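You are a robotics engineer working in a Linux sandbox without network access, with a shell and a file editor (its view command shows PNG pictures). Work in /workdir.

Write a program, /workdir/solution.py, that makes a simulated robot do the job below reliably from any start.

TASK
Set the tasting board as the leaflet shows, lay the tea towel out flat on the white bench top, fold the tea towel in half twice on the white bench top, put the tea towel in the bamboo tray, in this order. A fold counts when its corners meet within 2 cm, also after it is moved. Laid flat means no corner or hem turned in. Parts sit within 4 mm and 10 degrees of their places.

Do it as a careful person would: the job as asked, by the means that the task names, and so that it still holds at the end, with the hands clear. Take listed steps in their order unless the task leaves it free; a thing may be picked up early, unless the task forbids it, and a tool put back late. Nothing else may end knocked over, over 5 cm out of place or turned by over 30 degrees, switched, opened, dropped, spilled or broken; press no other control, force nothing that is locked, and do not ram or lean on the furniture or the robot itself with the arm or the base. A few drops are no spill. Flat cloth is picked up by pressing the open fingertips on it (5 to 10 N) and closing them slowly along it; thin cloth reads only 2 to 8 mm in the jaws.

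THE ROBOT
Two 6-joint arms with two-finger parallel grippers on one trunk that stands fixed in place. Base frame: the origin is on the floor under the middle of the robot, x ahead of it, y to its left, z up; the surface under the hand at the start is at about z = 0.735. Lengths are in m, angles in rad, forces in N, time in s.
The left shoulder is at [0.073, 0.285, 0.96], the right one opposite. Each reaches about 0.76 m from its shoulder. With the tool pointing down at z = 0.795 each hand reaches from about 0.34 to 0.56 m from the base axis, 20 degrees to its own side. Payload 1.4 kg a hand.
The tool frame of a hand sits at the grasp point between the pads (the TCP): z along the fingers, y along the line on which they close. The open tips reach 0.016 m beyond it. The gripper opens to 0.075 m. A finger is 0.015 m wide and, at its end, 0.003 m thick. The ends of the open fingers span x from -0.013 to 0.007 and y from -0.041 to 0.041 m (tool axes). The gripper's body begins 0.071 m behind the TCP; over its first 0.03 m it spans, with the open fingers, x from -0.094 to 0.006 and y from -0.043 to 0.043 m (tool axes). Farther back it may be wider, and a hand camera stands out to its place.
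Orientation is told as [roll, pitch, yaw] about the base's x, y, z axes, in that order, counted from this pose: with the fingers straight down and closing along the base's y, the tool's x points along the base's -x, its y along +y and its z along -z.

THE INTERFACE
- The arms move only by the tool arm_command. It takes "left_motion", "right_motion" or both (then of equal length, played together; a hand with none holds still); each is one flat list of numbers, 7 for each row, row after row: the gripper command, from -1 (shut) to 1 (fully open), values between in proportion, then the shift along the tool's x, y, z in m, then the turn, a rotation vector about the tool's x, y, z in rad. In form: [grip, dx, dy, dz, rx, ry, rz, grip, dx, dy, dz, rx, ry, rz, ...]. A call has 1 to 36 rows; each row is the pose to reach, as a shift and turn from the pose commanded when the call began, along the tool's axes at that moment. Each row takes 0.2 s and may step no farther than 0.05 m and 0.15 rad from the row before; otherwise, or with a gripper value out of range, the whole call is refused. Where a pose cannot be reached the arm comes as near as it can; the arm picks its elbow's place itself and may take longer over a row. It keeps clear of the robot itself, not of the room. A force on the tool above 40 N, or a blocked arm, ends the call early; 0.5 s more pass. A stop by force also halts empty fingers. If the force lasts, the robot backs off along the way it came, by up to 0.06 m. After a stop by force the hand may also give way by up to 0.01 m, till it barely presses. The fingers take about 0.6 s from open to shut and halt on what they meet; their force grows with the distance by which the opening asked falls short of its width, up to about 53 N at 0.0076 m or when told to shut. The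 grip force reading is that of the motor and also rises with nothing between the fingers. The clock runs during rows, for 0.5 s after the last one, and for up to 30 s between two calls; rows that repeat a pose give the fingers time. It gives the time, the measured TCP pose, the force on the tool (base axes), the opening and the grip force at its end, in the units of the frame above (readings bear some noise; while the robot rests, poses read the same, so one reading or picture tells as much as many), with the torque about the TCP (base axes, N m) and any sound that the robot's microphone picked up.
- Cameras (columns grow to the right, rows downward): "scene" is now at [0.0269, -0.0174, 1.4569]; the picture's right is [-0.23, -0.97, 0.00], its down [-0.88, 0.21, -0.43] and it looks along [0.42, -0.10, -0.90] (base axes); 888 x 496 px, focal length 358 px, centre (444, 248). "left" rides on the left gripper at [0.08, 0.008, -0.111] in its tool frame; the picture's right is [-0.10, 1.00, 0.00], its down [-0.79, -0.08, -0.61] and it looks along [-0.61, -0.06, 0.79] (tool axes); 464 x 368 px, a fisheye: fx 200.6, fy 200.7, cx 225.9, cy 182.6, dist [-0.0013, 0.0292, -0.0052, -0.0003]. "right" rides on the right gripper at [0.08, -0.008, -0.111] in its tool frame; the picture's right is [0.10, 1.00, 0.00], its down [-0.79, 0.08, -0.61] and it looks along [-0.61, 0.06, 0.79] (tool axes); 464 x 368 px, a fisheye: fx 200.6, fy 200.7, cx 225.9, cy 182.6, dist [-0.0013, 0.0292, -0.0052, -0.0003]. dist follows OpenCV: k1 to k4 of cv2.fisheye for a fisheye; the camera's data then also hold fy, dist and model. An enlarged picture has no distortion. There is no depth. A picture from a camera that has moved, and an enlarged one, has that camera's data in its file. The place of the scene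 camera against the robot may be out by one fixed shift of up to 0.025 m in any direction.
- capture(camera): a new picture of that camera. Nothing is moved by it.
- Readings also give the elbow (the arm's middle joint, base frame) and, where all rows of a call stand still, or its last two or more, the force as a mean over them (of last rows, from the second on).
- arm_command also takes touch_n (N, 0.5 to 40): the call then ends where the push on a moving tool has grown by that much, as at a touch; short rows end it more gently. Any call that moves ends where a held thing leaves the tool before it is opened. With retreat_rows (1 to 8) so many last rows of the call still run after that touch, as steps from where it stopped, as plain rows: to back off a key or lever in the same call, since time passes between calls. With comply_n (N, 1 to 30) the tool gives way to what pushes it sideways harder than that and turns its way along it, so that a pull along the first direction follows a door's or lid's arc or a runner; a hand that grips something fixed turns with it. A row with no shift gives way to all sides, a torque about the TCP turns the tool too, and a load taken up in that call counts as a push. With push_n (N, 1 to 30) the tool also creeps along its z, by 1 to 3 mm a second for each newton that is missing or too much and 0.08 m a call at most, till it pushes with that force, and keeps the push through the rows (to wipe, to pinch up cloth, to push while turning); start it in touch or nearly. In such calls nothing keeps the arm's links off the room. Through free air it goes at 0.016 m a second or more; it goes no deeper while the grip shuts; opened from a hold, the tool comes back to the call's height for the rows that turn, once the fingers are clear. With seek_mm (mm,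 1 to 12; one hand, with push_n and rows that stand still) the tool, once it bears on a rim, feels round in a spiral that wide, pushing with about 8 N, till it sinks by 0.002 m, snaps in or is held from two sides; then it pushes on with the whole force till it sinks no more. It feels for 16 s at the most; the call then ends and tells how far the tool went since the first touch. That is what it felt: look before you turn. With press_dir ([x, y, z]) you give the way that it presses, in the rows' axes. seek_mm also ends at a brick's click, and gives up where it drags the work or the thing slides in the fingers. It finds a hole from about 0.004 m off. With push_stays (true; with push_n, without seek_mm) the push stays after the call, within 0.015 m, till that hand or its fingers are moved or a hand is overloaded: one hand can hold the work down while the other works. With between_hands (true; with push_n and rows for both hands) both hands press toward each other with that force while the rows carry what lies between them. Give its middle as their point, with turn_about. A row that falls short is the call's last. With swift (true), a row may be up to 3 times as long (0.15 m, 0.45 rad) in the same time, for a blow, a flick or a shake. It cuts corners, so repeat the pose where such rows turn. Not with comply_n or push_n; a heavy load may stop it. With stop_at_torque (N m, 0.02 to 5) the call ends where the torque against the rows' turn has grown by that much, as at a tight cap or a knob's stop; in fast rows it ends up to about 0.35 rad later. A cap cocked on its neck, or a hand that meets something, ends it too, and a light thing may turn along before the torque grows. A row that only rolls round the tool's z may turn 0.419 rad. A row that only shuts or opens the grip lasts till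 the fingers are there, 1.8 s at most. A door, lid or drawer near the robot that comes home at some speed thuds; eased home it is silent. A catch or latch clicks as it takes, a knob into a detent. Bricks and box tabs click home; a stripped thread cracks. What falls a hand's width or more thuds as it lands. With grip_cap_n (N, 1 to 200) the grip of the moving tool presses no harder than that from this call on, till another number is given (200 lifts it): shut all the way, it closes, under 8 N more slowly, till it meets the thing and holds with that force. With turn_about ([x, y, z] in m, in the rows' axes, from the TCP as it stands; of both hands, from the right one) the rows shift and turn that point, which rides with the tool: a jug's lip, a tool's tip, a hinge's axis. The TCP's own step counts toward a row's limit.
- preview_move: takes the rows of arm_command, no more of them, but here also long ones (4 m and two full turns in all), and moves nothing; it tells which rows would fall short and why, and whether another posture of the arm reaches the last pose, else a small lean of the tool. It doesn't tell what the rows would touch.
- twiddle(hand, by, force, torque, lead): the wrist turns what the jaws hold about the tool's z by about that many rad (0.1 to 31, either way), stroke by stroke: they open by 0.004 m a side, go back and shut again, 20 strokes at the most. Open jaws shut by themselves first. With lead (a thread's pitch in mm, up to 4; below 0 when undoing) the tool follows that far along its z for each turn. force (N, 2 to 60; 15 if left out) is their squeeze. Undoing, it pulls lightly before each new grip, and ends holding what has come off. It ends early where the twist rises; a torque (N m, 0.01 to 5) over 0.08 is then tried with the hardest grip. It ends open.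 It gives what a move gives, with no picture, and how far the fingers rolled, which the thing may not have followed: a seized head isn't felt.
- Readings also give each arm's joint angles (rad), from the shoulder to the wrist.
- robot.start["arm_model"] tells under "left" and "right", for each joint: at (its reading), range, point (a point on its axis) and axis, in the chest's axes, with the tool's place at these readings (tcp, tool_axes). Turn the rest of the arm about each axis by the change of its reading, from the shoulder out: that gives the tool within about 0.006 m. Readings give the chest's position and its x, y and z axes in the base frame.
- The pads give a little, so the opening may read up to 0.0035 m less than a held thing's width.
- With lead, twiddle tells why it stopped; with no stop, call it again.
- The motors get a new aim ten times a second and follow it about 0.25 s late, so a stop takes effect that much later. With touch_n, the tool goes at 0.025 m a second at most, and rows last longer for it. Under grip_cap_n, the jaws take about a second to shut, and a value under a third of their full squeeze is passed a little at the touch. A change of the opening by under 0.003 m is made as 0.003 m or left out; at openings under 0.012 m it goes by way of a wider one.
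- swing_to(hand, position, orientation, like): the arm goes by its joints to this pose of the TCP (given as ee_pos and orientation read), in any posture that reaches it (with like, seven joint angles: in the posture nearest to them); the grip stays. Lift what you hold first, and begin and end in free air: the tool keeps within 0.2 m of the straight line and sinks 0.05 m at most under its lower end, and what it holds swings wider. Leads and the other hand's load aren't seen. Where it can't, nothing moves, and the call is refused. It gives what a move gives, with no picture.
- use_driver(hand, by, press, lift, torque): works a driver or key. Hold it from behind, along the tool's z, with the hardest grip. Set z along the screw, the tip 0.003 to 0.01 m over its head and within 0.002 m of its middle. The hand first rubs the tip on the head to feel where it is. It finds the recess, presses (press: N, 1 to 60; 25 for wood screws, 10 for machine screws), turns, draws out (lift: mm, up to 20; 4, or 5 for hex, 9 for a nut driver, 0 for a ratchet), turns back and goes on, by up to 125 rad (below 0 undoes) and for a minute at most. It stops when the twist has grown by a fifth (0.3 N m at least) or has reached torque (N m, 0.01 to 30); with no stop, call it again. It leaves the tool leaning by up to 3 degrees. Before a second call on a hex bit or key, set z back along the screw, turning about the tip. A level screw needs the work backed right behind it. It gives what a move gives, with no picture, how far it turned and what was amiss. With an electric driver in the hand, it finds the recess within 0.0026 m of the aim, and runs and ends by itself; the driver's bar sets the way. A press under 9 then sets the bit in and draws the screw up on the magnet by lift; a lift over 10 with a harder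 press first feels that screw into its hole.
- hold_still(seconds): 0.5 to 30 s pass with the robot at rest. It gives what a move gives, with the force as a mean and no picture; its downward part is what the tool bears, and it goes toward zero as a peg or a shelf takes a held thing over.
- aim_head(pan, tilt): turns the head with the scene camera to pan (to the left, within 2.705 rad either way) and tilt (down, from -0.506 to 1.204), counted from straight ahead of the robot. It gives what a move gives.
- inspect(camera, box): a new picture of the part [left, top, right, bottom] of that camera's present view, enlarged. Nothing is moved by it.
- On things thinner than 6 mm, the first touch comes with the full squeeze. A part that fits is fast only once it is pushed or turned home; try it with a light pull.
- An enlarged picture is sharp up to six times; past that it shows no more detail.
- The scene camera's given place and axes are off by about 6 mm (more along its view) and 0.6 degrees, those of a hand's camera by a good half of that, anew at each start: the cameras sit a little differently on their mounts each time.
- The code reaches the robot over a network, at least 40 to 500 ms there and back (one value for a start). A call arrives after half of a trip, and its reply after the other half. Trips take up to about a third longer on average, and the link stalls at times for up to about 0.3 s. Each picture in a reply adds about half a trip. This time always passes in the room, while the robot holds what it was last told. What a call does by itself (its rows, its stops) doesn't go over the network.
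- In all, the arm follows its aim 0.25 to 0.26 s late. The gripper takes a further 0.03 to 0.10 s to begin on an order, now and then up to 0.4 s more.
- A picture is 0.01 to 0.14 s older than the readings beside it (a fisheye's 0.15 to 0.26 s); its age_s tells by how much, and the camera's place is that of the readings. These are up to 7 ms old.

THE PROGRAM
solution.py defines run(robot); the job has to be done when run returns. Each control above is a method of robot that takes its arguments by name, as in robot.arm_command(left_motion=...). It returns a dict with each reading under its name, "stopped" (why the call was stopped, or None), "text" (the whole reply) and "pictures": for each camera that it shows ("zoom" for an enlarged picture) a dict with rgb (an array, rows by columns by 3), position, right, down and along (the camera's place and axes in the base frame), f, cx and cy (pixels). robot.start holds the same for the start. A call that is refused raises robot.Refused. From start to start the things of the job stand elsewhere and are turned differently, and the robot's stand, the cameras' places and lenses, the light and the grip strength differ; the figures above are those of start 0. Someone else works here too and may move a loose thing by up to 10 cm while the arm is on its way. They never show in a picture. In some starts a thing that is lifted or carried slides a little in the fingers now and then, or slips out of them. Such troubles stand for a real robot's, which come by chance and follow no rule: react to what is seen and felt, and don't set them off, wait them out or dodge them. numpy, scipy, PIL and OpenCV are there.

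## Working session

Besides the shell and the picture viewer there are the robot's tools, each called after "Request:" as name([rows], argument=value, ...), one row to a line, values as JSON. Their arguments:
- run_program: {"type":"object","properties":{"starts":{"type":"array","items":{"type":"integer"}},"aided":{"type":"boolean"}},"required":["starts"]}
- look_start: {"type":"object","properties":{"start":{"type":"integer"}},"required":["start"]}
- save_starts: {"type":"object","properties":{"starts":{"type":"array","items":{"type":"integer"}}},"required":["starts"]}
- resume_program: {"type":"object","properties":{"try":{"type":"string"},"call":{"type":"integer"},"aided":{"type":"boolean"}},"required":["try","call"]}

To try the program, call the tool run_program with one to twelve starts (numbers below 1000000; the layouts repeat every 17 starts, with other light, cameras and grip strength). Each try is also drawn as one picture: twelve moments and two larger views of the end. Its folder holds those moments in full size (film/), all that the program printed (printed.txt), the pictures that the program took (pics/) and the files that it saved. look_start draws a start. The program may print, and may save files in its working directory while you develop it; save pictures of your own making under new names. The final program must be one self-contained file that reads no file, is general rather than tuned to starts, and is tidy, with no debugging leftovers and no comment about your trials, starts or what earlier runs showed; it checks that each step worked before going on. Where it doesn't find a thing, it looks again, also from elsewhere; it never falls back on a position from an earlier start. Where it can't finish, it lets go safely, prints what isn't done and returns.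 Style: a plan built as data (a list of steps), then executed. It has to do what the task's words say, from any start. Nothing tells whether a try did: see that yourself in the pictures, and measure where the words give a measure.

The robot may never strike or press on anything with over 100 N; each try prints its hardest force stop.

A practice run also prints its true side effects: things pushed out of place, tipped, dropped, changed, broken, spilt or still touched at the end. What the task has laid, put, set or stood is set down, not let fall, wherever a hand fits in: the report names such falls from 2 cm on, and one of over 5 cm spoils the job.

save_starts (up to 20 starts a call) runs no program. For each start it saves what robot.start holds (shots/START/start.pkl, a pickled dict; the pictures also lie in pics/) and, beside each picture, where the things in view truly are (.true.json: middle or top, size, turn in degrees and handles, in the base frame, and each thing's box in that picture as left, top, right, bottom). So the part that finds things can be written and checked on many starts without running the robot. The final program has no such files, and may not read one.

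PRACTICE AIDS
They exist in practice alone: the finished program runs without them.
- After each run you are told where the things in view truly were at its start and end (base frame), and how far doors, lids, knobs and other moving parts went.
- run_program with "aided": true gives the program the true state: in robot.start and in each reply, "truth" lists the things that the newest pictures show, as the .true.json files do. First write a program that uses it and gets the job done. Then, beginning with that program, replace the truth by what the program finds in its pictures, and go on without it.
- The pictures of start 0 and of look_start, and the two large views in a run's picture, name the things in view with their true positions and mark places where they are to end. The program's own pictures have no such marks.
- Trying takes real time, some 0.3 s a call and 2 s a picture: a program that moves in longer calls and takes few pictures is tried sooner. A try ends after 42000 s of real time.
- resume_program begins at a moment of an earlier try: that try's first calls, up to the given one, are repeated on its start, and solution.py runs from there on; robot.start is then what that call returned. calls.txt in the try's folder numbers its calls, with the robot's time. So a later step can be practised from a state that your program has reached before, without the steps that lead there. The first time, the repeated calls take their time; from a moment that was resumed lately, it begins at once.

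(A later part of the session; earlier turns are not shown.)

```bash
cd /workdir; cat src/a_base.py src/b_arm.py
```

```text
"""Sets the tasting board, then spreads, folds and puts away the tea towel."""
import contextlib
import itertools
import math
import re
from collections import namedtuple

import cv2
import numpy as np
from scipy import ndimage
from scipy.optimize import minimize
from scipy.spatial.transform import Rotation

# ---------------------------------------------------------------- geometry

UP = np.array([0.0, 0.0, 1.0])
TOOL_DOWN = np.diag([-1.0, 1.0, -1.0])
BENCH_Z = 0.735


class Trouble(Exception):
    """A step can't go on as it is."""


class Pose(namedtuple("Pose", "p R")):
    """A place and axes; a @ b chains two poses, a(points) maps points."""

    def __matmul__(self, other):
        return Pose(self.p + self.R @ other.p, self.R @ other.R)

    def __call__(self, points):
        return np.asarray(points, float) @ self.R.T + self.p

    def inverse(self):
        return Pose(-self.R.T @ self.p, self.R.T)

    def shifted(self, by):
        return Pose(self.p + by, self.R)

    def at_height(self, z):
        return Pose(at(self.p, z), self.R)

    def toward(self, other, share):
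        return Pose(self.p + share * (other.p - self.p), self.R @ rot(share * rotvec(self.R.T @ other.R)))

    @property
    def yaw(self):
        return bearing(self.R[:, 0])


def norm(v):
    return np.linalg.norm(v, axis=-1)


def unit(v):
    v = np.asarray(v, float)
    return v / np.maximum(norm(v), 1e-12)[..., None]


def at(xy, z):
    return np.array([xy[0], xy[1], z], float)


def lifted(xy, z):
    xy = np.asarray(xy, float)[..., :2]
    return np.concatenate([xy, np.broadcast_to(z, xy.shape[:-1])[..., None]], -1)


def rot(v):
    return cv2.Rodrigues(np.asarray(v, float))[0]


def rotvec(R):
    return Rotation.from_matrix(R).as_rotvec()


def turn_between(a, b):
    """The smallest rotation that takes direction a to direction b."""
    axis = np.cross(a, b)
    return rot(unit(axis) * math.atan2(norm(axis), a @ b))


def wrap(angle):
    return (angle + np.pi) % (2 * np.pi) - np.pi


def heading(angle):
    return np.stack([np.cos(angle), np.sin(angle)], -1)


def bearing(v):
    return math.atan2(v[1], v[0])


def across(v):
    return np.array([-v[1], v[0]])


def upright(p, yaw=0.0):
    return Pose(np.asarray(p, float), rot(UP * yaw))


def tool_axes(yaw, lean=0.0, roll=0.0):
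    """Fingers down, then leaning forward toward the heading yaw."""
    return rot(UP * yaw) @ rot([0, -lean, 0]) @ rot([roll, 0, 0]) @ TOOL_DOWN


def floats(values):
    return [float(v) for v in values]
# ---------------------------------------------------------------- the arms

SIDES = {"left": 1.0, "right": -1.0}
OTHER = {"left": "right", "right": "left"}
JOINT_LOW = np.array([-2.583, -1.536, 0.035, -1.536, 0.035, -2.059])
JOINT_HIGH = np.array([3.019, 2.059, 3.054, 1.536, 3.107, 2.059])
JOINT_STIFFNESS = np.array([80.0, 80.0, 80.0, 10.0, 10.0, 10.0])
JOINT_DRAG = np.array([0.004, 0.013, 0.011, 0.007, 0.006, 0.006])  # how far friction holds a joint back
UPPER_ARM, FOREARM, FOREARM_BEND = 0.264, math.hypot(0.06, 0.245), math.atan2(0.06, 0.245)
FULL_OPENING, TIP = 0.075, 0.016
# Balls (x, y, z, radius) in the tool's axes that the robot keeps off its own body.
HULL = np.array([[0.083, 0, -0.135, 0.019], [-0.011, 0.039, -0.045, 0.03], [-0.011, -0.039, -0.045, 0.03],
                 [-0.07, 0.017, -0.079, 0.05], [-0.07, -0.017, -0.079, 0.05], [-0.044, 0, -0.168, 0.059]])


def shoulder(hand):
    return np.array([0.06, 0.3 * SIDES[hand], 0.96])


def joints_for(hand, pose):
    """The elbow-up joint angles for a pose of the tool; out of reach, those of the stretched arm."""
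    side, x, z = SIDES[hand], pose.R[:, 0], pose.R[:, 2]
    wrist = pose.p - 0.1664 * z - 0.044 * x - shoulder(hand)
    swing = bearing(wrist)
    c, s = math.cos(swing), math.sin(swing)
    pitch = math.atan2(z[0] * c + z[1] * s, z[2]) % (2 * math.pi)
    out = wrist[0] * c + wrist[1] * s - 0.074 * math.sin(pitch) - 0.02
    up = wrist[2] - 0.074 * math.cos(pitch)
    cosine = (out * out + up * up - UPPER_ARM ** 2 - FOREARM ** 2) / (2 * UPPER_ARM * FOREARM)
    bend = math.acos(min(max(cosine, -1), 1))
    lift = math.atan2(out, up) - math.atan2(FOREARM * math.sin(bend), UPPER_ARM + FOREARM * math.cos(bend))
    elbow = bend + FOREARM_BEND
    axis = np.array([c * math.cos(pitch), s * math.cos(pitch), -math.sin(pitch)])
    return np.array([-side * swing, lift, elbow, wrap(pitch - lift - elbow),
                     math.acos(min(max(side * (z[0] * s - z[1] * c), -1), 1)),
                     side * math.atan2(axis @ pose.R[:, 1], axis @ x)])


def slack(hand, pose):
    """How easily an arm takes a pose: 0 at the end of its reach or of a joint's range, 1 and more with ease."""
    q = joints_for(hand, pose)
    spare = (UPPER_ARM + FOREARM) * (1 - math.cos((q[2] - FOREARM_BEND) / 2))
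    return min((q - JOINT_LOW).min() / 0.2, (JOINT_HIGH - q).min() / 0.2, (spare - 0.004) / 0.03)


def body_gap(hand, pose):
    """How far a hand is from where the robot would stop it short of its base or the arm's mount."""
    points = pose(HULL[:, :3])
    outside = np.abs(points - [0, 0, 0.5]) - [0.16, 0.43, 0.372]
    base = norm(np.maximum(outside, 0)) + np.minimum(outside.max(-1), 0)
    mount = np.hypot(norm((points - shoulder(hand))[:, :2]), np.maximum(points[:, 2] - 1.0, 0)) - 0.059
    return (np.minimum(base, mount) - HULL[:, 3]).min()


def arm_at(hand, q):
    """The tool's pose, the joints' places and the joints' axes at these angles."""
    s = SIDES[hand]
    points = np.array([[0.06, 0.3 * s, 0.92], [0.08, 0.3 * s, 0.96], [0.08, 0.3 * s, 1.224], [0.02, 0.3 * s, 1.469],
                       [0.02, 0.3 * s, 1.543], [0.02, 0.3 * s, 1.543], [0.064, 0.1336 * s, 1.543]])
    axes = np.array([[0, 0, -s], [0, 1, 0], [0, 1, 0], [0, 1, 0], [-s, 0, 0], [0, 1, 0]])
    R = np.array([[1, 0, 0], [0, 0, -s], [0, s, 0]])
    for j in range(6):
        turn = rot(axes[j] * q[j])
        points[j + 1:] = (points[j + 1:] - points[j]) @ turn.T + points[j]
        axes[j + 1:] = axes[j + 1:] @ turn.T
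        R = turn @ R
    return Pose(points[6], R), points[:6], axes


def wrist_axes(hand, pose):
    """The directions about which the wrist's three joints turn the tool."""
    z = pose.R[:, 2]
    pitch = at(across(heading(bearing(pose([-0.044, 0, -0.1664]) - shoulder(hand)))), 0)
    return np.array([pitch, unit(np.cross(pitch, z)), z])


def wind_up(hand, q, force):
    """The joints' extra lead that makes the tool press with this force."""
    tool, points, axes = arm_at(hand, q)
    return np.cross(axes, tool.p - points) @ force / JOINT_STIFFNESS


def rows_between(a, b, pace, turn):
    return max(1, math.ceil(norm(b.p - a.p) / pace), math.ceil(norm(rotvec(a.R.T @ b.R)) / turn))


class Stopped(Trouble):
    """The robot ended a move early."""


class Rig:
    """The robot, with moves that make up for the friction in its soft joints and for its readings' errors.

    Poses are as the scene camera has the room; readings and aims are as the robot has them."""

    def __init__(self, robot):
        self.robot = robot
        self.state = dict(robot.start)
        self.aim = {hand: self.reading(hand) for hand in SIDES}
        self.opening = {hand: self.width(hand) for hand in SIDES}
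        self.drag = {hand: np.zeros(6) for hand in SIDES}
        self.offset = {hand: np.zeros(3) for hand in SIDES}
        self.twist = {hand: np.zeros(3) for hand in SIDES}
        self.friction = {hand: JOINT_DRAG for hand in SIDES}
        self.camera_shift = {camera: np.zeros(3) for camera in ("scene", *SIDES)}

    def call(self, tool, **arguments):
        try:
            reply = getattr(self.robot, tool)(**arguments)
        except self.robot.Refused as refusal:
            raise Trouble(f"{tool} was refused: {refusal}") from None
        self.state.update(reply)
        return reply

    def reading(self, hand):
        turn = Rotation.from_euler("xyz", self.state[hand + "_orientation"]).as_matrix()
        return Pose(np.array(self.state[hand + "_ee_pos"], float), turn @ TOOL_DOWN)

    def wrist_error(self, hand, reading):
        return rot(self.twist[hand] @ wrist_axes(hand, reading))

    def pose(self, hand):
        reading = self.reading(hand)
        return Pose(reading.p + self.offset[hand], self.wrist_error(hand, reading) @ reading.R)

    def as_read(self, hand, pose):
        reading = pose
        for _ in range(2):
            reading = Pose(pose.p - self.offset[hand], self.wrist_error(hand, reading).T @ pose.R)
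        return reading

    def slack(self, hand, pose):
        pose = self.as_read(hand, pose)
        return min(slack(hand, pose), (body_gap(hand, pose) - 0.012) / 0.015)

    def can_go(self, routes):
        """Whether the robot would take the hands through these poses together."""
        legs, motions = max(map(len, routes.values())), {}
        for hand, way in routes.items():
            poses = [way[min(leg, len(way) - 1)] for leg in np.unique(np.linspace(0, legs - 1, 36).round().astype(int))]
            steps = [self.aim[hand].inverse() @ self.as_read(hand, pose) for pose in poses]
            motions[hand + "_motion"] = floats(v for step in steps for v in (0.0, *step.p, *rotvec(step.R)))
        try:
            return "fall short" not in self.robot.preview_move(**motions)["text"]
        except self.robot.Refused:
            return True

    def width(self, hand):
        return self.state[hand + "_gripper_width"]

    def elbow_up(self, hand):
        """Whether the arm stands in the posture that the moves here reckon with."""
        angles = np.delete(self.state[hand + "_joint angles"], 2)
        return np.abs(angles - joints_for(hand, self.reading(hand))).max() < 0.15

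    def lead(self, hand):
        return joints_for(hand, self.aim[hand]) - joints_for(hand, self.reading(hand))

    def view(self, camera, picture, white=None):
        view = View(picture, white, self.camera_shift[camera])
        if camera in SIDES:
            view.pose = self.pose(camera) @ self.reading(camera).inverse() @ view.pose
        return view

    def look(self, camera):
        if camera in SIDES:
            self.call("hold_still", seconds=0.5)
        return self.view(camera, self.call("capture", camera=camera)["pictures"][camera])

    def zoom(self, camera, view, points):
        reply = self.call("inspect", camera=camera, box=view.box_round(points))
        return self.view(camera, reply["pictures"]["zoom"], view.white)

    def shift_camera(self, camera, views, by):
        """Corrects a camera's given place, for these views and from now on."""
        self.camera_shift[camera] = self.camera_shift[camera] + views[0].pose.R.T @ by
        for view in views:
            view.pose = view.pose.shifted(by)

    def register(self, hand, views, seen, known):
        """Corrects a hand's pose and its camera's views so that a thing seen by it is where it is known to be."""
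        change = known @ seen.inverse()
        tool, reading = change @ self.pose(hand), self.reading(hand)
        self.offset[hand] = tool.p - reading.p
        self.twist[hand] = np.linalg.solve(wrist_axes(hand, reading).T, rotvec(tool.R @ reading.R.T))
        for view in views:
            view.pose = change @ view.pose

    def swing(self, hand, pose):
        pose = self.as_read(hand, pose)
        angles = Rotation.from_matrix(pose.R @ TOOL_DOWN).as_euler("xyz")
        like = np.insert(joints_for(hand, pose), 2, 0.0)
        reply = self.call("swing_to", hand=hand, position=floats(pose.p), orientation=floats(angles), like=floats(like))
        self.aim[hand] = self.reading(hand) if reply["stopped"] else pose
        self.drag[hand] = np.clip(self.lead(hand), -JOINT_DRAG, JOINT_DRAG)
        if reply["stopped"]:
            raise Stopped(reply["stopped"])

    def play(self, rows, **options):
        """Sends rows of (aim, opening) to one hand or both."""
        for first in range(0, len(next(iter(rows.values()))), 36):
            part = {hand: rows[hand][first:first + 36] for hand in rows}
            motions = {}
            for hand in rows:
                steps = [(self.aim[hand].inverse() @ aim, opening) for aim, opening in part[hand]]
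                motions[hand + "_motion"] = floats(
                    v for step, opening in steps
                    for v in (np.clip(2 * opening / FULL_OPENING - 1, -1, 1), *step.p, *rotvec(step.R)))
            reply = self.call("arm_command", **motions, **options)
            short = re.search(r"\w+ hand out of reach[^\n]*", reply["text"])
            for hand in rows:
                self.aim[hand], self.opening[hand] = part[hand][-1]
                if reply["stopped"] or short:
                    self.aim[hand] = self.reading(hand)
            if reply["stopped"] or short:
                raise Stopped(reply["stopped"] or short.group(0))

    def move(self, routes, opening=None, pace=0.03, turn=0.11, force=None):
        """Takes hands from where they are through poses; at the last they press with force, if one is given."""
        legs = range(max(map(len, routes.values())))
        routes = {hand: [self.reading(hand)] + [self.as_read(hand, way[min(leg, len(way) - 1)]) for leg in legs]
                  for hand, way in routes.items()}
        counts = [max(rows_between(*way[leg:leg + 2], pace, turn) for way in routes.values()) for leg in legs]
        rows = {}
        for hand, way in routes.items():
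            poses = [way[leg].toward(way[leg + 1], (k + 1) / counts[leg]) for leg in legs for k in range(counts[leg])]
            q, drag, aims = joints_for(hand, way[0]), self.drag[hand], []
            for pose in poses:
                last, q = q, joints_for(hand, pose)
                drag = np.clip(drag + 8 * (q - last), -JOINT_DRAG, JOINT_DRAG)
                aims.append(self.ahead(hand, pose, drag))
            if force is not None:
                aims.append(self.ahead(hand, poses[-1], drag + wind_up(hand, q, force)))
            self.drag[hand] = drag
            goal = self.opening[hand] if opening is None else opening
            rows[hand] = list(zip(aims, np.linspace(self.opening[hand], goal, len(aims) + 1)[1:]))
        self.play(self.spaced(rows))

    @staticmethod
    def ahead(hand, pose, lead):
        """The aim that lies ahead of a pose by these joint angles."""
        q = joints_for(hand, pose)
        return arm_at(hand, q + lead)[0] @ (arm_at(hand, q)[0].inverse() @ pose)

    def spaced(self, rows):
        """The rows, with more put in where a step would be too long."""
        result, last = {hand: [] for hand in rows}, {hand: self.aim[hand] for hand in rows}
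        for row in zip(*rows.values()):
            count = max(rows_between(last[hand], aim, 0.049, 0.148) for hand, (aim, _) in zip(rows, row))
            for hand, (aim, opening) in zip(rows, row):
                result[hand] += [(last[hand].toward(aim, (k + 1) / count), opening) for k in range(count)]
                last[hand] = aim
        return result

    def settle(self, hand, pose, sink=False, press=0.0):
        """Backs a hand off and brings it down onto a pose close by; with sink, it only goes on down, and may press.

        Each joint turns the same way every time, so that its friction and play repeat."""
        pose = self.as_read(hand, pose)
        rise = joints_for(hand, pose.shifted(0.007 * UP)) - joints_for(hand, pose)
        way = np.where(rise < -1e-5, -1.0, 1.0)
        lead, back = -way * self.friction[hand], rise + 0.006 * way
        if sink:
            aims = [self.ahead(hand, self.reading(hand).toward(pose, share), lead) for share in (0.25, 0.5, 0.75, 1)]
            if press:
                aims.append(self.ahead(hand, pose, lead + wind_up(hand, joints_for(hand, pose), -press * UP)))
        else:
            leads = [back + 1.5 * way * JOINT_DRAG] * 2 + [lead + share * back for share in (1, 0.6, 0.3, 0)]
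            aims = [self.ahead(hand, pose, each) for each in leads]
        self.play(self.spaced({hand: [(aim, self.opening[hand]) for aim in aims]}))
        self.drag[hand] = -way * JOINT_DRAG
        if not sink:
            felt = np.clip(-way * self.lead(hand), -0.03, 0.045)
            self.friction[hand] = 0.35 * self.friction[hand] + 0.65 * felt

    def grip(self, hands, opening, rows=1, **options):
        self.play({hand: [(self.aim[hand], w) for w in np.linspace(self.opening[hand], opening, rows + 1)[1:]]
                   for hand in hands}, **options)
```

```bash
cd /workdir; cat src/h_cloth.py src/i_hands.py
```

```text
# ---------------------------------------------------------------- seeing the towel

TOWEL_SIDE = 0.292
SQUARE = np.array([[-1, -1], [1, -1], [1, 1], [-1, 1]])  # near right, far right, far left, near left

# Where the towel falls short of lying flat: the point that it should reach, the way out to there, how far that is,
# and how much of a corner's tip is missing.
Gap = namedtuple("Gap", "point way size cut")
# A point of the towel's outline, the directions of its two legs, and how much it looks like a corner of the hem.
Corner = namedtuple("Corner", "point back ahead trust index")


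def cloth_points(view, bench):
    """The places on the bench that the towel covers in a picture by the scene camera."""
    chart = Chart(WORK_MIDDLE, 0.75, 0.004)
    mask = (chart.draw(view, is_cloth(view)) > 0.5) & (beyond_edge(bench, BENCH_HALF, chart.points) < 0.02)
    found = blobs(closed(opened(mask, 1), 3), 0.003 / chart.cell ** 2)
    if not found:
        raise Trouble("the tea towel isn't in view")
    return chart.points[found[0]]


def fit_line(points):
    """The middle of points, the direction of their line from the first to the last, and their spread about it."""
    middle = points.mean(0)
    _, spread, axes = np.linalg.svd(points - middle, full_matrices=False)
    return middle, axes[0] * np.sign(axes[0] @ (points[-1] - points[0])), spread[1] / math.sqrt(len(points))


def cross(a, b):
    return a[..., 0] * b[..., 1] - a[..., 1] * b[..., 0]


class Cloth:
    """The towel in an enlarged picture, drawn from above. line: its outline, counterclockwise, 1 mm a step."""

    def __init__(self, view, points, z=BENCH_Z + 0.001):
        low, high = points.min(0), points.max(0)
        self.chart = chart = Chart((low + high) / 2, (high - low).max() / 2 + 0.04, 0.001, z)
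        teal = chart.draw(view, np.maximum(view.teal, 0))
        self.mask = ndimage.binary_fill_holes(blobs(teal > 0.4 * np.median(teal[opened(teal > 0.05, 2)]), 100)[0])
        self.shade = np.log(chart.draw(view, view.light) + 0.02)
        self.depth = ndimage.distance_transform_edt(self.mask).astype(np.float32) * chart.cell
        self.area = self.mask.sum() * chart.cell ** 2
        self.middle = chart.points[self.mask].mean(0)[:2]
        line = ndimage.gaussian_filter1d(chart.place(outline(self.mask)), 1.2, axis=0, mode="wrap")
        if cv2.contourArea(line.astype(np.float32), True) < 0:
            line = line[::-1]
        run = np.concatenate([[0], np.cumsum(norm(np.roll(line, -1, 0) - line))])
        steps = np.arange(0, run[-1], 0.001)
        self.line = np.stack([np.interp(steps, run[:-1], column, period=run[-1]) for column in line.T], 1)

    def inset(self, point, depth):
        """The nearest place to a point that lies so far inside the outline."""
        places = self.chart.points[np.abs(self.depth - depth) < self.chart.cell][:, :2]
        return places[np.argmin(norm(places - point))]

    def depth_at(self, points):
        return self.chart.read(self.depth, points)

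    def edge_toward(self, point, way):
        """Where the outline is met, going this way from a point inside it."""
        points = point + np.outer(np.arange(0, TOWEL_SIDE, 0.0005), way)
        return points[np.argmax(self.depth_at(points) < 0.0005)]

    def stretch(self, first, last):
        """The outline's points from one index to another."""
        return self.line[np.arange(first, last, 1 if last > first else -1) % len(self.line)]

    def corners(self):
        """The points where the outline turns sharply outward."""
        back, ahead = (unit(np.roll(self.line, k, 0) - self.line) for k in (10, -10))
        angles = np.arctan2(cross(ahead, back), np.sum(ahead * back, 1)) % (2 * np.pi)
        sharpest = (angles == ndimage.minimum_filter1d(angles, 25, mode="wrap")) & (angles < 2.5)
        return [max((self.corner_at(index, *legs) for legs in itertools.permutations((30, 30, 12), 2)), key=lambda c: c.trust)
                for index in np.flatnonzero(sharpest)]

    def corner_at(self, index, behind, before):
        """A hem's corner is square and sharp, has straight legs and lies flat, so that it is evenly lit."""
        a, back, bent_a = fit_line(self.stretch(index - 3, index - behind))
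        b, ahead, bent_b = fit_line(self.stretch(index + 3, index + before))
        tip = self.line[index]
        angle = math.atan2(cross(ahead, back), ahead @ back)
        meeting = a + back * cross(b - a, ahead) / cross(back, ahead) if 0.3 < angle < 2.6 else tip + 0.01
        wedge = np.linspace(0.25e-3, 1e-3, 8)
        shade = self.chart.read(self.shade, tip + wedge[:, None, None] * behind * back + wedge[:, None] * before * ahead)
        flaws = np.array([(angle - np.pi / 2) / 0.2, (bent_a + bent_b) / 0.0014, norm(meeting - tip) / 0.003,
                          shade.std() / 0.06, float(behind != before)])
        return Corner(meeting if norm(meeting - tip) < 0.004 else tip, back, ahead, 1 / (1 + flaws @ flaws / 2), index)

    def bow(self, a, b):
        """How far the outline from one corner on to another strays from the straight line between them."""
        points = self.stretch(a.index, a.index + (b.index - a.index) % len(self.line))
        return np.abs(cross(points - a.point, unit(b.point - a.point))).max()

    def edge_near(self, point, reach):
        """The outline round a point, with that point as its origin."""
        along = lifted(unit(np.roll(self.line, -3, 0) - np.roll(self.line, 3, 0)), 0.0)
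        edge = Edge(lifted(self.line - point[:2], 0.0), along, np.cross(along, UP), "teal", 0.03)
        return part_of(edge, (norm(edge.points) < reach) & (np.arange(len(along)) % 3 == 0))

    def box(self):
        """The smallest rectangle round the outline: its corners, counterclockwise."""
        corners = cv2.boxPoints(cv2.minAreaRect(self.line.astype(np.float32))).astype(float)
        return corners if cv2.contourArea(corners.astype(np.float32), True) > 0 else corners[::-1]

    def quad(self):
        """The corners, counterclockwise, where the lines along the outline's four sides meet."""
        box, lines = self.box(), []
        for a, b in zip(box, np.roll(box, -1, 0)):
            share, inset = (self.line - a) @ (b - a) / norm(b - a) ** 2, cross(unit(b - a), self.line - a)
            points = self.line[(np.abs(share - 0.5) < 0.38) & (inset < 0.03)].astype(np.float32)
            fit = cv2.fitLine(points, cv2.DIST_L1, 0, 1e-5, 1e-4)[:, 0] if len(points) > 20 else [*unit(b - a), *a]
            lines.append(np.reshape(fit, (2, 2)).astype(float))
        return np.array([p + u * cross(q - p, v) / cross(u, v) for (u, p), (v, q) in zip(np.roll(lines, 1, 0), lines)])

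    def square(self, yaw, near_hem=1.0):
        """The corners that the towel would have if it lay flat, in the order of SQUARE for a heading near yaw.

        near_hem tells how far the outline's near side can be trusted to be the hem."""
        points, box = self.line[::5], self.box()
        yaw += wrap(4 * (bearing(box[1] - box[0]) - yaw)) / 4

        def corners(values):
            turn, shear = yaw + 5 * values[2], 3 * values[3]
            return values[:2] + TOWEL_SIDE / 2 * SQUARE @ [heading(turn + shear), heading(turn + np.pi / 2 - shear)]

        def cost(values):
            outside = -insets(corners(values), points)
            touch = np.exp(-(outside.max(0) / 0.004) ** 2) * np.where(outside.argmax(0) == 3, near_hem, 1.0)
            return (np.clip(outside.max(0) / 0.004 - 0.5, 0, 3) ** 2 - touch).mean() + (values[3] / 0.05) ** 2

        starts = [np.append(box[np.argmax(box @ offset)] - offset, [0, 0]) for offset in corners(np.zeros(4))]
        fits = [minimize(cost, start, method="Nelder-Mead", options={
            "initial_simplex": start + 0.005 * np.eye(5, 4), "xatol": 2e-4, "fatol": 1e-3}) for start in starts]
        return corners(min(fits, key=lambda fit: fit.fun).x)

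    def gaps(self, square):
        """The gaps at the four corners of a square, then at the middles of its sides."""
        gaps, sides = [], unit(np.roll(square, -1, 0) - square)
        for number, point in enumerate([*square, *middles_of(square)]):
            nearest, out = self.line[np.argmin(norm(self.line - point))], unit(point - square.mean(0))
            size, cut = norm(point - nearest) * (self.depth_at(point) < 0.0005), 0.0
            if number < 4:
                axes = np.array([sides[number - 1], -sides[number]])
                reached = (self.line[norm(self.line - nearest) < 0.03] @ axes.T).max(0)
                cut = self.misses([np.linalg.solve(axes, reached)])[0]
            gaps.append(Gap(point, unit(point - nearest + 0.012 * out), size, cut))
        return gaps

    def misses(self, points):
        """How far points lie from the outline."""
        return norm(np.asarray(points)[:, None] - self.line).min(1)


def sides_of(polygon):
    return norm(np.roll(polygon, -1, 0) - polygon)


def middles_of(polygon):
    return (polygon + np.roll(polygon, -1, 0)) / 2


def insets(polygon, points):
    """How far points lie inside each side of a counterclockwise polygon."""
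    return cross(unit(np.roll(polygon, -1, 0) - polygon)[:, None], points - polygon[:, None])
# ---------------------------------------------------------------- holding cloth

LAYER = 0.0018  # what a pinched layer reads in the jaws
HOLDING_BALLS = hand_balls(0.02)

# A place to pinch: the spot between the open fingertips, the way from the inner finger to the outer one, the opening,
# what a turn from the best way costs, and how much farther inward the hand stands when it is shut.
Nip = namedtuple("Nip", "spot way opening cost slide", defaults=(0.0, 0.0))
Pinch = namedtuple("Pinch", "ease nip tool")


def tips_at(point, R):
    """The tool's pose with the lowest edge of its fingertips at a point."""
    return Pose(np.asarray(point, float) - tips_of(Pose(np.zeros(3), R)), R)


def tips_of(pose):
    return pose([0.0065 * np.clip(-4 * pose.R[2, 0], -1, 1), 0, TIP])


def when_shut(nip, tool):
    return tool.shifted(at(-nip.slide * nip.way, 0))


def pinch_options(job, room, hand, nips):
    """The ways for a hand to pinch at one of these nips, the best first."""
    balls, options = hand_balls(nips[0].opening), []
    for nip, half, lean in itertools.product(nips, (0, np.pi), LEANS):
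        yaw = wrap(bearing(nip.way) + np.pi / 2 + half)
        tool = tips_at(at(nip.spot, BENCH_Z + 0.001), tool_axes(yaw, lean))
        reach = min(job.rig.slack(hand, tool), job.rig.slack(hand, when_shut(nip, tool)) if nip.slide else np.inf)
        reach = min(reach, job.rig.slack(hand, tool.shifted(0.05 * UP)) + 0.15) / 0.6 if reach > 0 else 0.0
        clear = room.gap(tool, balls) / 0.012 if reach > 0 else 0.0
        if clear > 0.1:
            cost = 0.4 * lean ** 2 + nip.cost + 0.12 * abs(wrap(yaw - facing_out(hand, nip.spot)))
            cost += sum(0.3 for who, tried in job.failed
                        if who == hand and norm(tried.p - tool.p) < 0.015 and norm(rotvec(tried.R.T @ tool.R)) < 0.2)
            options.append(Pinch(min(reach, clear, 1.0) - cost, nip, tool))
    return sorted(options, key=lambda option: -option.ease)


def plan_pinches(job, nips, tray_open=False):
    """The best pinches among these nips (by hand) that leave the arms room for each other; None if there are none."""
    if not all(nips.values()):
        return None
    room, balls = Room(job.blocks(tray_open=tray_open)), hand_balls(0.05)
    options = [pinch_options(job, room, hand, each)[:24] for hand, each in nips.items()]
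    best = (-np.inf, None)
    for choice in sorted(itertools.product(*options), key=lambda pinches: -sum(each.ease for each in pinches)):
        ease, pinches = sum(each.ease for each in choice), dict(zip(nips, choice))
        if ease <= best[0]:
            break
        gap = 1.0 if len(choice) == 1 else min(
            arms_gap({hand: each.tool for hand, each in pinches.items()}, balls),
            arms_gap({hand: when_shut(each.nip, each.tool) for hand, each in pinches.items()}, HOLDING_BALLS))
        if gap > 0.004:
            best = max(best, (ease - 15 * max(0.03 - gap, 0), pinches), key=lambda option: option[0])
    return best[1]


def ease_of(pinches):
    return min(each.ease for each in pinches.values()) if pinches else -9.0


def can_pinch(job, pinches):
    """Whether the robot would bring the hands to these pinches and let them press."""
    return job.rig.can_go({hand: job.way_to(hand, each.tool) + [each.tool.shifted(by * UP) for by in (0.04, 0.0, -0.02)]
                           for hand, each in pinches.items()})


def sight_cloth(job, hand, cloth, spot, reach, shift):
    """Sets a hand right by the towel's outline round a spot, as both cameras see it."""
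    view, edge, known = job.hand_view(hand), cloth.edge_near(spot, reach), upright(at(spot, cloth.chart.z))
    hidden = job.finger_mask(hand, view) + opened((view.light < 0.3) & ~is_cloth(view), 2)
    fit = fit_pose([view], lambda eye, _: [edge], known, [*shift, 0.004, 0.004, 0.015], [0.014, 0.009, 0.005, 0.003],
                   [hidden], near=0.002)
    dbg("cloth seen", hand, (fit.pose.p - known.p) * 1e3, np.degrees(rotvec(fit.pose.R)), fit.share)
    if fit.share > 0.45:
        job.rig.register(hand, [view], fit.pose, known)


def tune(job, hand):
    """Has a hand look at the tray or the board, unless it has been set right by one of them."""
    if hand in job.sighted:
        return
    slab = min((slab for slab in (job.tray, job.board) if slab), key=lambda s: norm((s.p - shoulder(hand))[:2]))
    yaw = facing_out(hand, slab.p)
    pose = Pose(at(slab.p[:2] - 0.06 * heading(yaw), 0.87), tool_axes(yaw, 0.1))
    job.come_to({hand: drawn_in(job.rig, hand, pose, 0.4)}, 0.05)
    view = job.hand_view(hand)
    if slab is job.tray:
        job.sight_tray(hand, view)
    else:
        job.sight_board(hand, view, job.on_board())


def push_on(rig, ways, **options):
    """Moves hands through poses, going on where the robot stops because cloth has left the fingers."""
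    for _ in range(4):
        try:
            return rig.move(ways, **options)
        except Stopped as stop:
            if "left the" not in str(stop):
                raise
        hand, way = next(iter(ways.items()))
        passed = np.argmin([norm(pose.p - rig.pose(hand).p) for pose in way])
        ways = {hand: way[min(passed + 1, len(way) - 1):] for hand, way in ways.items()}
    raise Trouble("the cloth keeps catching on the fingers")


def sweep(rig, shifts, opening, rows):
    """Opens or shuts fingers that press on the cloth while the hands shift along it."""
    starts, done = {hand: (rig.reading(hand), rig.lead(hand), rig.opening[hand]) for hand in shifts}, 0
    for _ in range(4):
        try:
            return rig.play(rig.spaced({
                hand: [(rig.ahead(hand, pose.shifted(share * at(shifts[hand], 0)), lead), width + share * (opening - width))
                       for share in np.arange(done + 1, rows + 1) / rows] for hand, (pose, lead, width) in starts.items()}))
        except Stopped as stop:
            if "left the" not in str(stop):
                raise
        share = min((rig.width(hand) - width) / (opening - width or 1.0) for hand, (_, _, width) in starts.items())
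        done = int(np.clip(share * rows, done, rows - 1))
    raise Trouble("the cloth keeps catching on the fingers")


def press_on(job, cloth, pinches, force, within, layers=1, reach=0.2):
    """Sets the fingertips down on the towel by eye, within so much of their spots, and presses."""
    rig = job.rig
    opening = max(each.nip.opening for each in pinches.values())
    job.come_to({hand: drawn_in(rig, hand, each.tool.shifted(0.035 * UP), 0.05) for hand, each in pinches.items()}, opening)
    for hand, each in pinches.items():
        sight_cloth(job, hand, cloth, each.nip.spot, reach, [0.007, 0.007, 0.003])
    push_on(rig, {hand: [each.tool.shifted(0.018 * UP)] for hand, each in pinches.items()}, pace=0.012)
    for hand, each in pinches.items():
        spot, tool, bias = each.nip.spot, each.tool.shifted(0.001 * (layers - 1) * UP), np.zeros(3)
        for _ in range(3):
            for _ in range(4):
                rig.settle(hand, tool.shifted(bias + (0.006 + 0.002 * layers) * UP))
                sight_cloth(job, hand, cloth, spot, reach, [0.005, 0.005, 0.002])
                dbg("hover", hand, (rig.pose(hand).p - tool.p - bias) * 1e3)
                if norm((rig.pose(hand).p - tool.p - bias)[:2]) < within:
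                    break
            rig.settle(hand, rig.pose(hand).at_height(tool.p[2]), sink=True, press=force)
            sunk = tool.p[2] - rig.pose(hand).p[2]
            if rig.state[hand + "_contact_force"][2] > 4:
                rig.offset[hand] = rig.offset[hand] + sunk * UP
            sight_cloth(job, hand, cloth, spot, reach, [0.005, 0.005, 0.0005])
            miss = at(rig.pose(hand).p - tool.p, 0)
            dbg("pressed", hand, sunk * 1e3, (rig.pose(hand).p - tool.p) * 1e3, rig.state[hand + "_contact_force"])
            if abs(miss[:2] @ each.nip.way) < 1.2 * within and norm(miss) < 2 * within:
                break
            bias = bias - 0.5 * miss
    dbg("TRUE", "pressed")


def pinch(job, cloth, pinches, force, within, layers=1, reach=0.2):
    """Presses the open fingertips on the towel, shuts them along it and lifts them a little."""
    rig = job.rig
    job.failed += [(hand, each.tool) for hand, each in pinches.items()]
    press_on(job, cloth, pinches, force, within, layers, reach)
    sweep(rig, {hand: -each.nip.slide * each.nip.way for hand, each in pinches.items()}, 0.0, 12)
    rig.grip(pinches, 0.0, rows=2, grip_cap_n=200)
    dbg("TRUE", "shut")
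    haul(job, {hand: [rig.pose(hand).shifted(0.015 * UP)] for hand in pinches}, pace=0.008)
    dbg("TRUE", "lifted")
    del job.failed[-len(pinches):]


def haul(job, ways, **options):
    """Moves hands that hold the towel, and checks that they still do."""
    push_on(job.rig, ways, **options)
    if min(job.rig.width(hand) for hand in ways) < 0.35 * LAYER:
        raise Trouble("the fingers don't hold the towel")


HOLDING_TRIALS = sorted((abs(tilt) + 2 * abs(turn), tilt, turn)
                        for tilt in np.arange(-4, 12) * 0.12 for turn in np.arange(-5, 6) * 0.25)


def holding_at(job, room, hand, point, R, limit=np.inf):
    """The strain and the pose of a hand with its fingertips at a point and axes as like R as the arm can have them."""
    axis, best = -at(across(heading(facing_out(hand, point))), 0), (limit, None)
    for cost, tilt, turn in HOLDING_TRIALS:
        if cost >= best[0]:
            break
        pose = tips_at(point, rot(axis * tilt) @ rot(UP * turn) @ R)
        cost += 3 * max(0.5 - job.rig.slack(hand, pose), 0)
        if cost < best[0]:
            low = (pose(HOLDING_BALLS[:, :3])[:, 2] - HOLDING_BALLS[:, 3])[HOLDING_BALLS[:, 2] < -0.04].min()
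            cost += 150 * (max(0.012 - room.gap(pose, HOLDING_BALLS), 0) + max(BENCH_Z + 0.014 - low, 0))
            best = min(best, (cost, pose), key=lambda option: option[0])
    return best


def along(job, points, axes):
    """Ways (by hand) for fingertips that go through points, with axes like these."""
    room = Room(job.blocks(tray_open=True))
    return {hand: [holding_at(job, room, hand, point, axes[hand])[1] for point in points[hand]] for hand in points}


def release(job, slides, opening):
    """Opens the fingers as they slide on, and lifts them clear."""
    rig = job.rig
    push_on(rig, {hand: [rig.pose(hand).shifted(at(slide, 0))] for hand, slide in slides.items()}, opening=opening, pace=0.008)
    rig.grip(slides, opening, rows=2)
    dbg("TRUE", "opened")
    lift_off(job, slides)


def lift_off(job, hands):
    rig = job.rig
    up = {hand: job.over(hand, rig.pose(hand), rig.pose(hand).p[2] + 0.05, 0.02) for hand in hands}
    push_on(rig, {hand: [up[hand], aside] for hand, aside in job.parted(up).items()}, pace=0.015)


def smooth_out(job, outward, opening):
    """Undoes the pinches: presses them on the bench and opens the fingers as they stroke outward."""
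    rig = job.rig
    down = {hand: rig.pose(hand).shifted(at(-0.004 * way, BENCH_Z + 0.001 - tips_of(rig.pose(hand))[2]))
            for hand, way in outward.items()}
    rig.move({hand: [pose] for hand, pose in down.items()}, pace=0.005, force=-5 * UP)
    room, balls = Room(job.blocks(tray_open=True)), hand_balls(opening)
    sweep(rig, {hand: next((by * way for by in np.arange(opening / 2 + 0.012, 0, -0.003)
                            if room.gap(rig.pose(hand).shifted(by * at(way, 0)), balls) > 0.004), 0 * way)
                for hand, way in outward.items()}, opening, 8)
    dbg("TRUE", "opened")
    lift_off(job, outward)


def upper_side(pose):
    """The way from the lower finger of a tilted hand to the upper one."""
    return pose.R[:, 1] * np.clip(pose.R[2, 1] / 0.2, -1, 1)


def slip_out(job, hands, steps, opening):
    """Lifts the upper finger of tilted hands off the towel and draws the lower one out from under it, by these steps."""
    rig = job.rig
    push_on(rig, {hand: [rig.pose(hand).shifted(upper_side(rig.pose(hand)) * opening / 2)] for hand in hands},
            opening=opening, pace=0.004)
    rig.grip(hands, opening, rows=3)
    dbg("TRUE", "opened")
    poses = {hand: rig.pose(hand) for hand in hands}
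    push_on(rig, along(job, {hand: tips_of(pose) + np.array(steps) for hand, pose in poses.items()},
                       {hand: pose.R for hand, pose in poses.items()}), pace=0.01)
    dbg("TRUE", "out")
    lift_off(job, hands)
```

```bash
cd /workdir; cat src/j_towel.py
```

```text
# ---------------------------------------------------------------- laying the towel out flat

INSET = 0.01  # how far inside the towel's edge the fingertips stand
CORNER_OPENING = 0.048


def look_at_towel(job, layers=1):
    view = job.survey()
    points = cloth_points(view, job.bench)
    close = job.rig.zoom("scene", view, np.concatenate([points + 0.03 * way for way in (*np.eye(3), *-np.eye(3))]))
    dbg("TRUE", "look")
    return Cloth(close, points, BENCH_Z + 0.001 * layers)


def border_of(corners):
    return np.concatenate([np.linspace(a, b, 6, endpoint=False) for a, b in zip(corners, np.roll(corners, -1, 0))])


def choose_place(job):
    """The pose for the flat towel that has the most room round it and its corners in easy reach."""
    room, half = Room(job.blocks()), TOWEL_SIDE / 2
    rim = border_of(SQUARE * half)
    run_up = np.linspace([half + 0.07, -half], [half + 0.07, half], 6)

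    def cost(place):
        border, corners = place(lifted(rim, 0.0)), place(lifted(SQUARE * half, 0.0))
        reach = norm((corners - [shoulder(hand) for hand in ("right", "right", "left", "left")])[:, :2])
        shortfalls = [0.08 - room.distance(border).min(), 0.04 - room.distance(place(lifted(run_up, 0.0))).min(),
                      0.06 + beyond_edge(job.bench, BENCH_HALF, corners).max(), 0.3 - corners[:, 0].min(),
                      reach.max() - 0.52, 0.1 * abs(place.yaw)]
        return np.maximum(shortfalls, 0) ** 2 @ [1.5, 0.5, 2, 1, 1, 1]

    return min((upright([x, y, BENCH_Z], yaw) for x in np.arange(0.36, 0.52, 0.01) for y in np.arange(-0.2, 0.4, 0.015)
                for yaw in np.arange(-4, 5) * 0.1), key=cost)


def corner_nips(cloth, point, along_edge, along_side, best_angle):
    """The nips with the outer finger in a corner, from the directions of the edge to be held and of the other one."""
    outer, nips, side = cloth.inset(point, INSET), [], np.sign(cross(along_edge, along_side))
    for angle in np.arange(-1, 8) * np.pi / 12 + 0.05:
        inward = heading(bearing(along_edge) + side * angle)
        if cloth.depth_at(outer + np.outer([0.5, 1], CORNER_OPENING * inward)).min() > 0.6 * INSET:
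            nips.append(Nip(outer + CORNER_OPENING / 2 * inward, -inward, CORNER_OPENING, 0.9 * abs(angle - best_angle),
                            CORNER_OPENING / 2))
    return nips


def pair_worth(cloth, a, b):
    """How likely two corners, b next along the outline from a, are the ends of one hem."""
    apart = norm(a.point - b.point)
    length = min(apart / TOWEL_SIDE, 1.0) if apart < 1.12 * TOWEL_SIDE else 0.3
    return (a.trust + 0.1) * (b.trust + 0.1) * length / (1 + min(cloth.bow(a, b) / 0.04, 1.5))


def choose_corners(job, cloth, doubt):
    """Pinches at the two corners that promise to open the towel most; doubt mixes the choice up."""
    corners = [corner._replace(trust=corner.trust * math.exp(doubt * job.chance.normal())) for corner in cloth.corners()]
    pairs = sorted(itertools.permutations(corners, 2), key=lambda pair: -pair_worth(cloth, *pair))
    best = (0.0, None)
    for a, b in pairs[:14]:
        worth = pair_worth(cloth, a, b)
        if worth < best[0]:
            break
        nips = [corner_nips(cloth, a.point, a.ahead, a.back, V["angle"]), corner_nips(cloth, b.point, b.back, b.ahead, V["angle"])]
        for hands, edge in ((("left", "right"), a.point - b.point), (("right", "left"), b.point - a.point)):
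            turn = abs(wrap(bearing(edge) - np.pi / 2))
            pinches = plan_pinches(job, dict(zip(hands, nips))) if turn < 1.75 else None
            merit = worth * np.clip(ease_of(pinches) + 0.5 - 0.25 * turn, 0.05, 1.0)
            if pinches and merit > best[0] and can_pinch(job, pinches):
                best = (merit, pinches, a.trust, b.trust)
    if best[1] is None:
        raise Trouble("no two corners of the towel are in reach")
    dbg("pair", best[0], *best[2:], *[(h, p.nip.spot.round(3).tolist(), round(tool_yaw(p.tool), 2), round(p.ease, 2)) for h, p in best[1].items()])
    return best[1]


def held_edge(points):
    """The middle between the hands' points, and the way from the right one to the left one."""
    return (points["left"] + points["right"]) / 2, (points["left"] - points["right"])[:2]


def side_by_side(middles, edge):
    return {hand: [middle + side / 2 * at(edge, 0) for middle in middles] for hand, side in SIDES.items()}


def lift_by_edge(job, pinches, high, turn):
    """Lifts the held edge till its middle is at a point, turning it on the way; gives the hands' axes there."""
    middle, edge = held_edge({hand: tips_of(job.rig.pose(hand)) for hand in SIDES})
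    ways = {hand: [] for hand in SIDES}
    for share, rise in ((0.05, 0.25), (0.25, 0.6), (0.6, 0.9), (1.0, 1.0)):
        spin, point = rot(UP * turn * share), middle + (high - middle) * [share, share, rise]
        step = along(job, side_by_side([point], spin @ at(edge, 0)), {hand: spin @ pinches[hand].tool.R for hand in SIDES})
        ways = {hand: way + step[hand] for hand, way in ways.items()}
    haul(job, ways)
    return {hand: way[-1].R for hand, way in ways.items()}


def hang_up(job, cloth, pinches):
    """Lifts the towel by two corners and stretches it between them over its place.

    Gives the turn that this took, and how far the hands are apart."""
    rig, place = job.rig, job.place
    pinch(job, cloth, pinches, 7.0, 0.005, reach=0.08)
    _, edge = held_edge({hand: tips_of(rig.pose(hand)) for hand in SIDES})
    turn, high = wrap(bearing(place.R[:, 1]) - bearing(edge)), at(place.p, BENCH_Z + 1.08 * TOWEL_SIDE)
    axes, apart = lift_by_edge(job, pinches, high, turn), norm(edge)
    for wanted in np.arange(apart + 0.012, 1.4 * TOWEL_SIDE, 0.02):
        haul(job, along(job, side_by_side([high], wanted * place.R[:, 1]), axes), pace=0.01)
        apart = norm(tips_of(rig.pose("left")) - tips_of(rig.pose("right")))
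        if wanted - apart > 0.012:
            break
    dbg("TRUE", "hung", apart)
    return turn, max(apart - 0.003, 0.16)


def trail_down(job, pinches, turn, apart, way, ahead):
    """Lays the hanging towel on its place, going this way; so much of it will lie ahead of the fingers.

    The hem is swept along as it first touches, so that it bends away behind."""
    place, length, drag = job.place, TOWEL_SIDE - min(ahead, 0.03), 0.06
    goal = place.p + way * (TOWEL_SIDE / 2 - ahead)
    steps = ((length + drag, length + 0.03), (length + drag - 0.012, length + 0.008), (length - 0.035 + 0.4 * drag, length - 0.031),
             (0.45 * length + 0.3 * drag, 0.45 * length), (0.15 * length + 0.3 * drag, 0.1 * length + 0.009), (0.0, 0.009))
    ways = along(job, side_by_side([goal - back * way + rise * UP for back, rise in steps], apart * place.R[:, 1]),
                 {hand: rot(UP * turn) @ tool_axes(tool_yaw(pinches[hand].tool), 0.1) for hand in SIDES})
    haul(job, {hand: way[:1] for hand, way in ways.items()})
    job.rig.grip(SIDES, 0.0, rows=3)
    haul(job, {hand: way[1:] for hand, way in ways.items()}, pace=0.025)
    dbg("TRUE", "laid")


def lay_out(job, cloth, pinches):
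    """Lifts the towel by two corners and lays it down again, with the same face up."""
    middle, edge = held_edge({hand: each.nip.spot for hand, each in pinches.items()})
    way = job.place.R[:, 0] * np.sign(cross(edge, cloth.middle - middle))
    turn, apart = hang_up(job, cloth, pinches)
    outward = {hand: (rot(UP * turn) @ at(pinches[hand].nip.way, 0))[:2] for hand in SIDES}
    ahead = INSET + CORNER_OPENING * np.clip(np.mean([out @ way[:2] for out in outward.values()]), 0, 1)
    trail_down(job, pinches, turn, apart, way, ahead)
    smooth_out(job, outward, CORNER_OPENING)


def far_hem_pinches(job, cloth, square):
    """Pinches at the ends of the far hem, beside any corner that is turned in, closing along that hem."""
    nips, gaps = {}, cloth.gaps(square)
    for hand, corner, other, near in (("right", 1, 2, 0), ("left", 2, 1, 3)):
        edge, side = unit(square[other] - square[corner]), unit(square[near] - square[corner])
        nips[hand] = corner_nips(cloth, square[corner] + 1.4 * min(gaps[corner].cut, 0.03) * edge, edge, side, 0.0)
    pinches = plan_pinches(job, nips)
    return pinches if pinches and can_pinch(job, pinches) else None


def turn_over(job, cloth, pinches):
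    """Lifts the towel by its far hem and lays it down toward the robot, so that what was tucked under lies on top."""
    way = -job.place.R[:, 0]
    trail_down(job, pinches, *hang_up(job, cloth, pinches), way, V["flap"])
    release(job, {hand: 0.02 * way for hand in SIDES}, 0.02)


def stroke(job, cloth, square, gap):
    """Pins the towel with one finger while the other one strokes out toward a gap; False if no hand can."""
    narrow, inward = 0.008, unit(square.mean(0) - gap.point)
    apex = gap.point - gap.size * gap.way + 0.028 * (inward - (inward @ gap.way) * gap.way)
    nips, back = [], max(gap.size + V["behind"], 0.062 - gap.size)
    for angle in np.arange(-3, 4) * 0.26:
        way = heading(bearing(gap.way) + angle)
        pin = apex - back / math.cos(0.8 * angle) * way
        if cloth.depth_at(pin) > 0.012:
            nips.append(Nip(pin + FULL_OPENING / 2 * way, way, FULL_OPENING, abs(angle), (FULL_OPENING - narrow) / 2))
    options = (plan_pinches(job, {hand: nips}) for hand in sorted(SIDES, key=lambda hand: norm(apex - shoulder(hand)[:2])))
    pinches = next((each for each in options if each and can_pinch(job, each)), None)
    if not pinches:
        return False
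    (hand, (_, nip, tool)), = pinches.items()
    nip = nip._replace(spot=nip.spot - nip.slide * nip.way, opening=narrow)
    tool = tips_at(at(nip.spot, BENCH_Z + 0.001), rot(np.cross(at(nip.way, 0), UP) * V["roll"]) @ tool.R)
    dbg("stroke", hand, gap.point, gap.way, gap.size, gap.cut, nip.way, V["roll"], V["press"])
    press_on(job, cloth, {hand: Pinch(0.0, nip, tool)}, V["press"], 0.006, reach=0.15)
    sweep(job.rig, {hand: (nip.slide + 0.004) * nip.way}, FULL_OPENING, 10)
    dbg("TRUE", "stroked", job.hand_view(hand) and 0)
    lift_off(job, [hand])
    return True


def flaw(gap, leeway=0.0):
    """Over 1 where a gap tells of a corner or hem that is turned in."""
    return max(gap.size / (0.01 + leeway), gap.cut / 0.007)


def stroke_flat(job, cloth, near_hem):
    """Strokes out every flap that gives way; gives the towel as it then lies, and its square."""
    before, strokes = np.full(8, np.inf), np.zeros(8)
    while True:
        square = cloth.square(job.place.yaw, near_hem)
        gaps = cloth.gaps(square)
        dbg("gaps", *[f"{g.size * 1e3:.0f}/{g.cut * 1e3:.0f}" for g in gaps], cloth.area / TOWEL_SIDE ** 2)
        flaws = np.array([flaw(gap) for gap in gaps])
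        worth = flaws * (flaws < before - 0.4) * (strokes < 4) * np.array([gap.size < 0.07 for gap in gaps])
        for number in sorted(np.flatnonzero(worth > 1), key=lambda k: (k > 3, strokes[k], -worth[k])):
            before[number], strokes[number] = flaws[number], strokes[number] + 1
            next_stroke()
            if stroke(job, cloth, square, gaps[number]):
                break
        else:
            return cloth, square
        cloth = look_at_towel(job)


def spread(job):
    """Lays the towel out flat."""
    job.survey()
    for hand in SIDES:
        tune(job, hand)
    job.folds, turned = [], False
    for attempt in range(14):
        cloth = look_at_towel(job)
        job.place, pinches = choose_place(job), None
        if cloth.area > (0.68 if turned else 0.8) * TOWEL_SIDE ** 2:
            cloth, square = stroke_flat(job, cloth, 0.0 if turned else 1.0)
            gaps = cloth.gaps(square)
            if next_round(max(flaw(gap, 0.002 + 0.0005 * attempt) for gap in gaps) < 1):
                return
            if max(gap.size for gap in gaps) < 0.06:
                pinches = far_hem_pinches(job, cloth, square)
        turned = bool(pinches)
        dbg("LAY", "over" if turned else "out")
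        if turned:
            turn_over(job, cloth, pinches)
        else:
            lay_out(job, cloth, choose_corners(job, cloth, 0.1 * min(attempt, 4)))
    raise Trouble("the towel doesn't come out flat")


def put_cloth_down(job, hands):
    """Lowers whatever these hands still hold of the towel onto the bench, and lets it go."""
    rig = job.rig
    holding = [hand for hand in hands if rig.width(hand) > 0.35 * LAYER and rig.pose(hand).p[2] > BENCH_Z + 0.05]
    if len(holding) == 1:
        empty = OTHER[holding[0]]
        rig.grip([empty], 0.036)
        job.park([empty])
    if holding:
        tips = {hand: tips_of(rig.pose(hand)) for hand in holding}
        middle = sum(tips.values()) / len(tips)
        over = at(job.place.p + 0.05 * job.place.R[:, 0], max(middle[2], BENCH_Z + 0.1))
        down = at(job.place.p - 0.07 * job.place.R[:, 0], BENCH_Z + 0.02)
        points = {hand: [p + at(tip - middle, 0) for p in (over, (over + down) / 2, down)] for hand, tip in tips.items()}
        push_on(rig, along(job, points, {hand: tool_axes(tool_yaw(rig.pose(hand)), 0.1) for hand in holding}))
    release(job, {hand: np.zeros(2) for hand in holding or hands}, 0.036)
```

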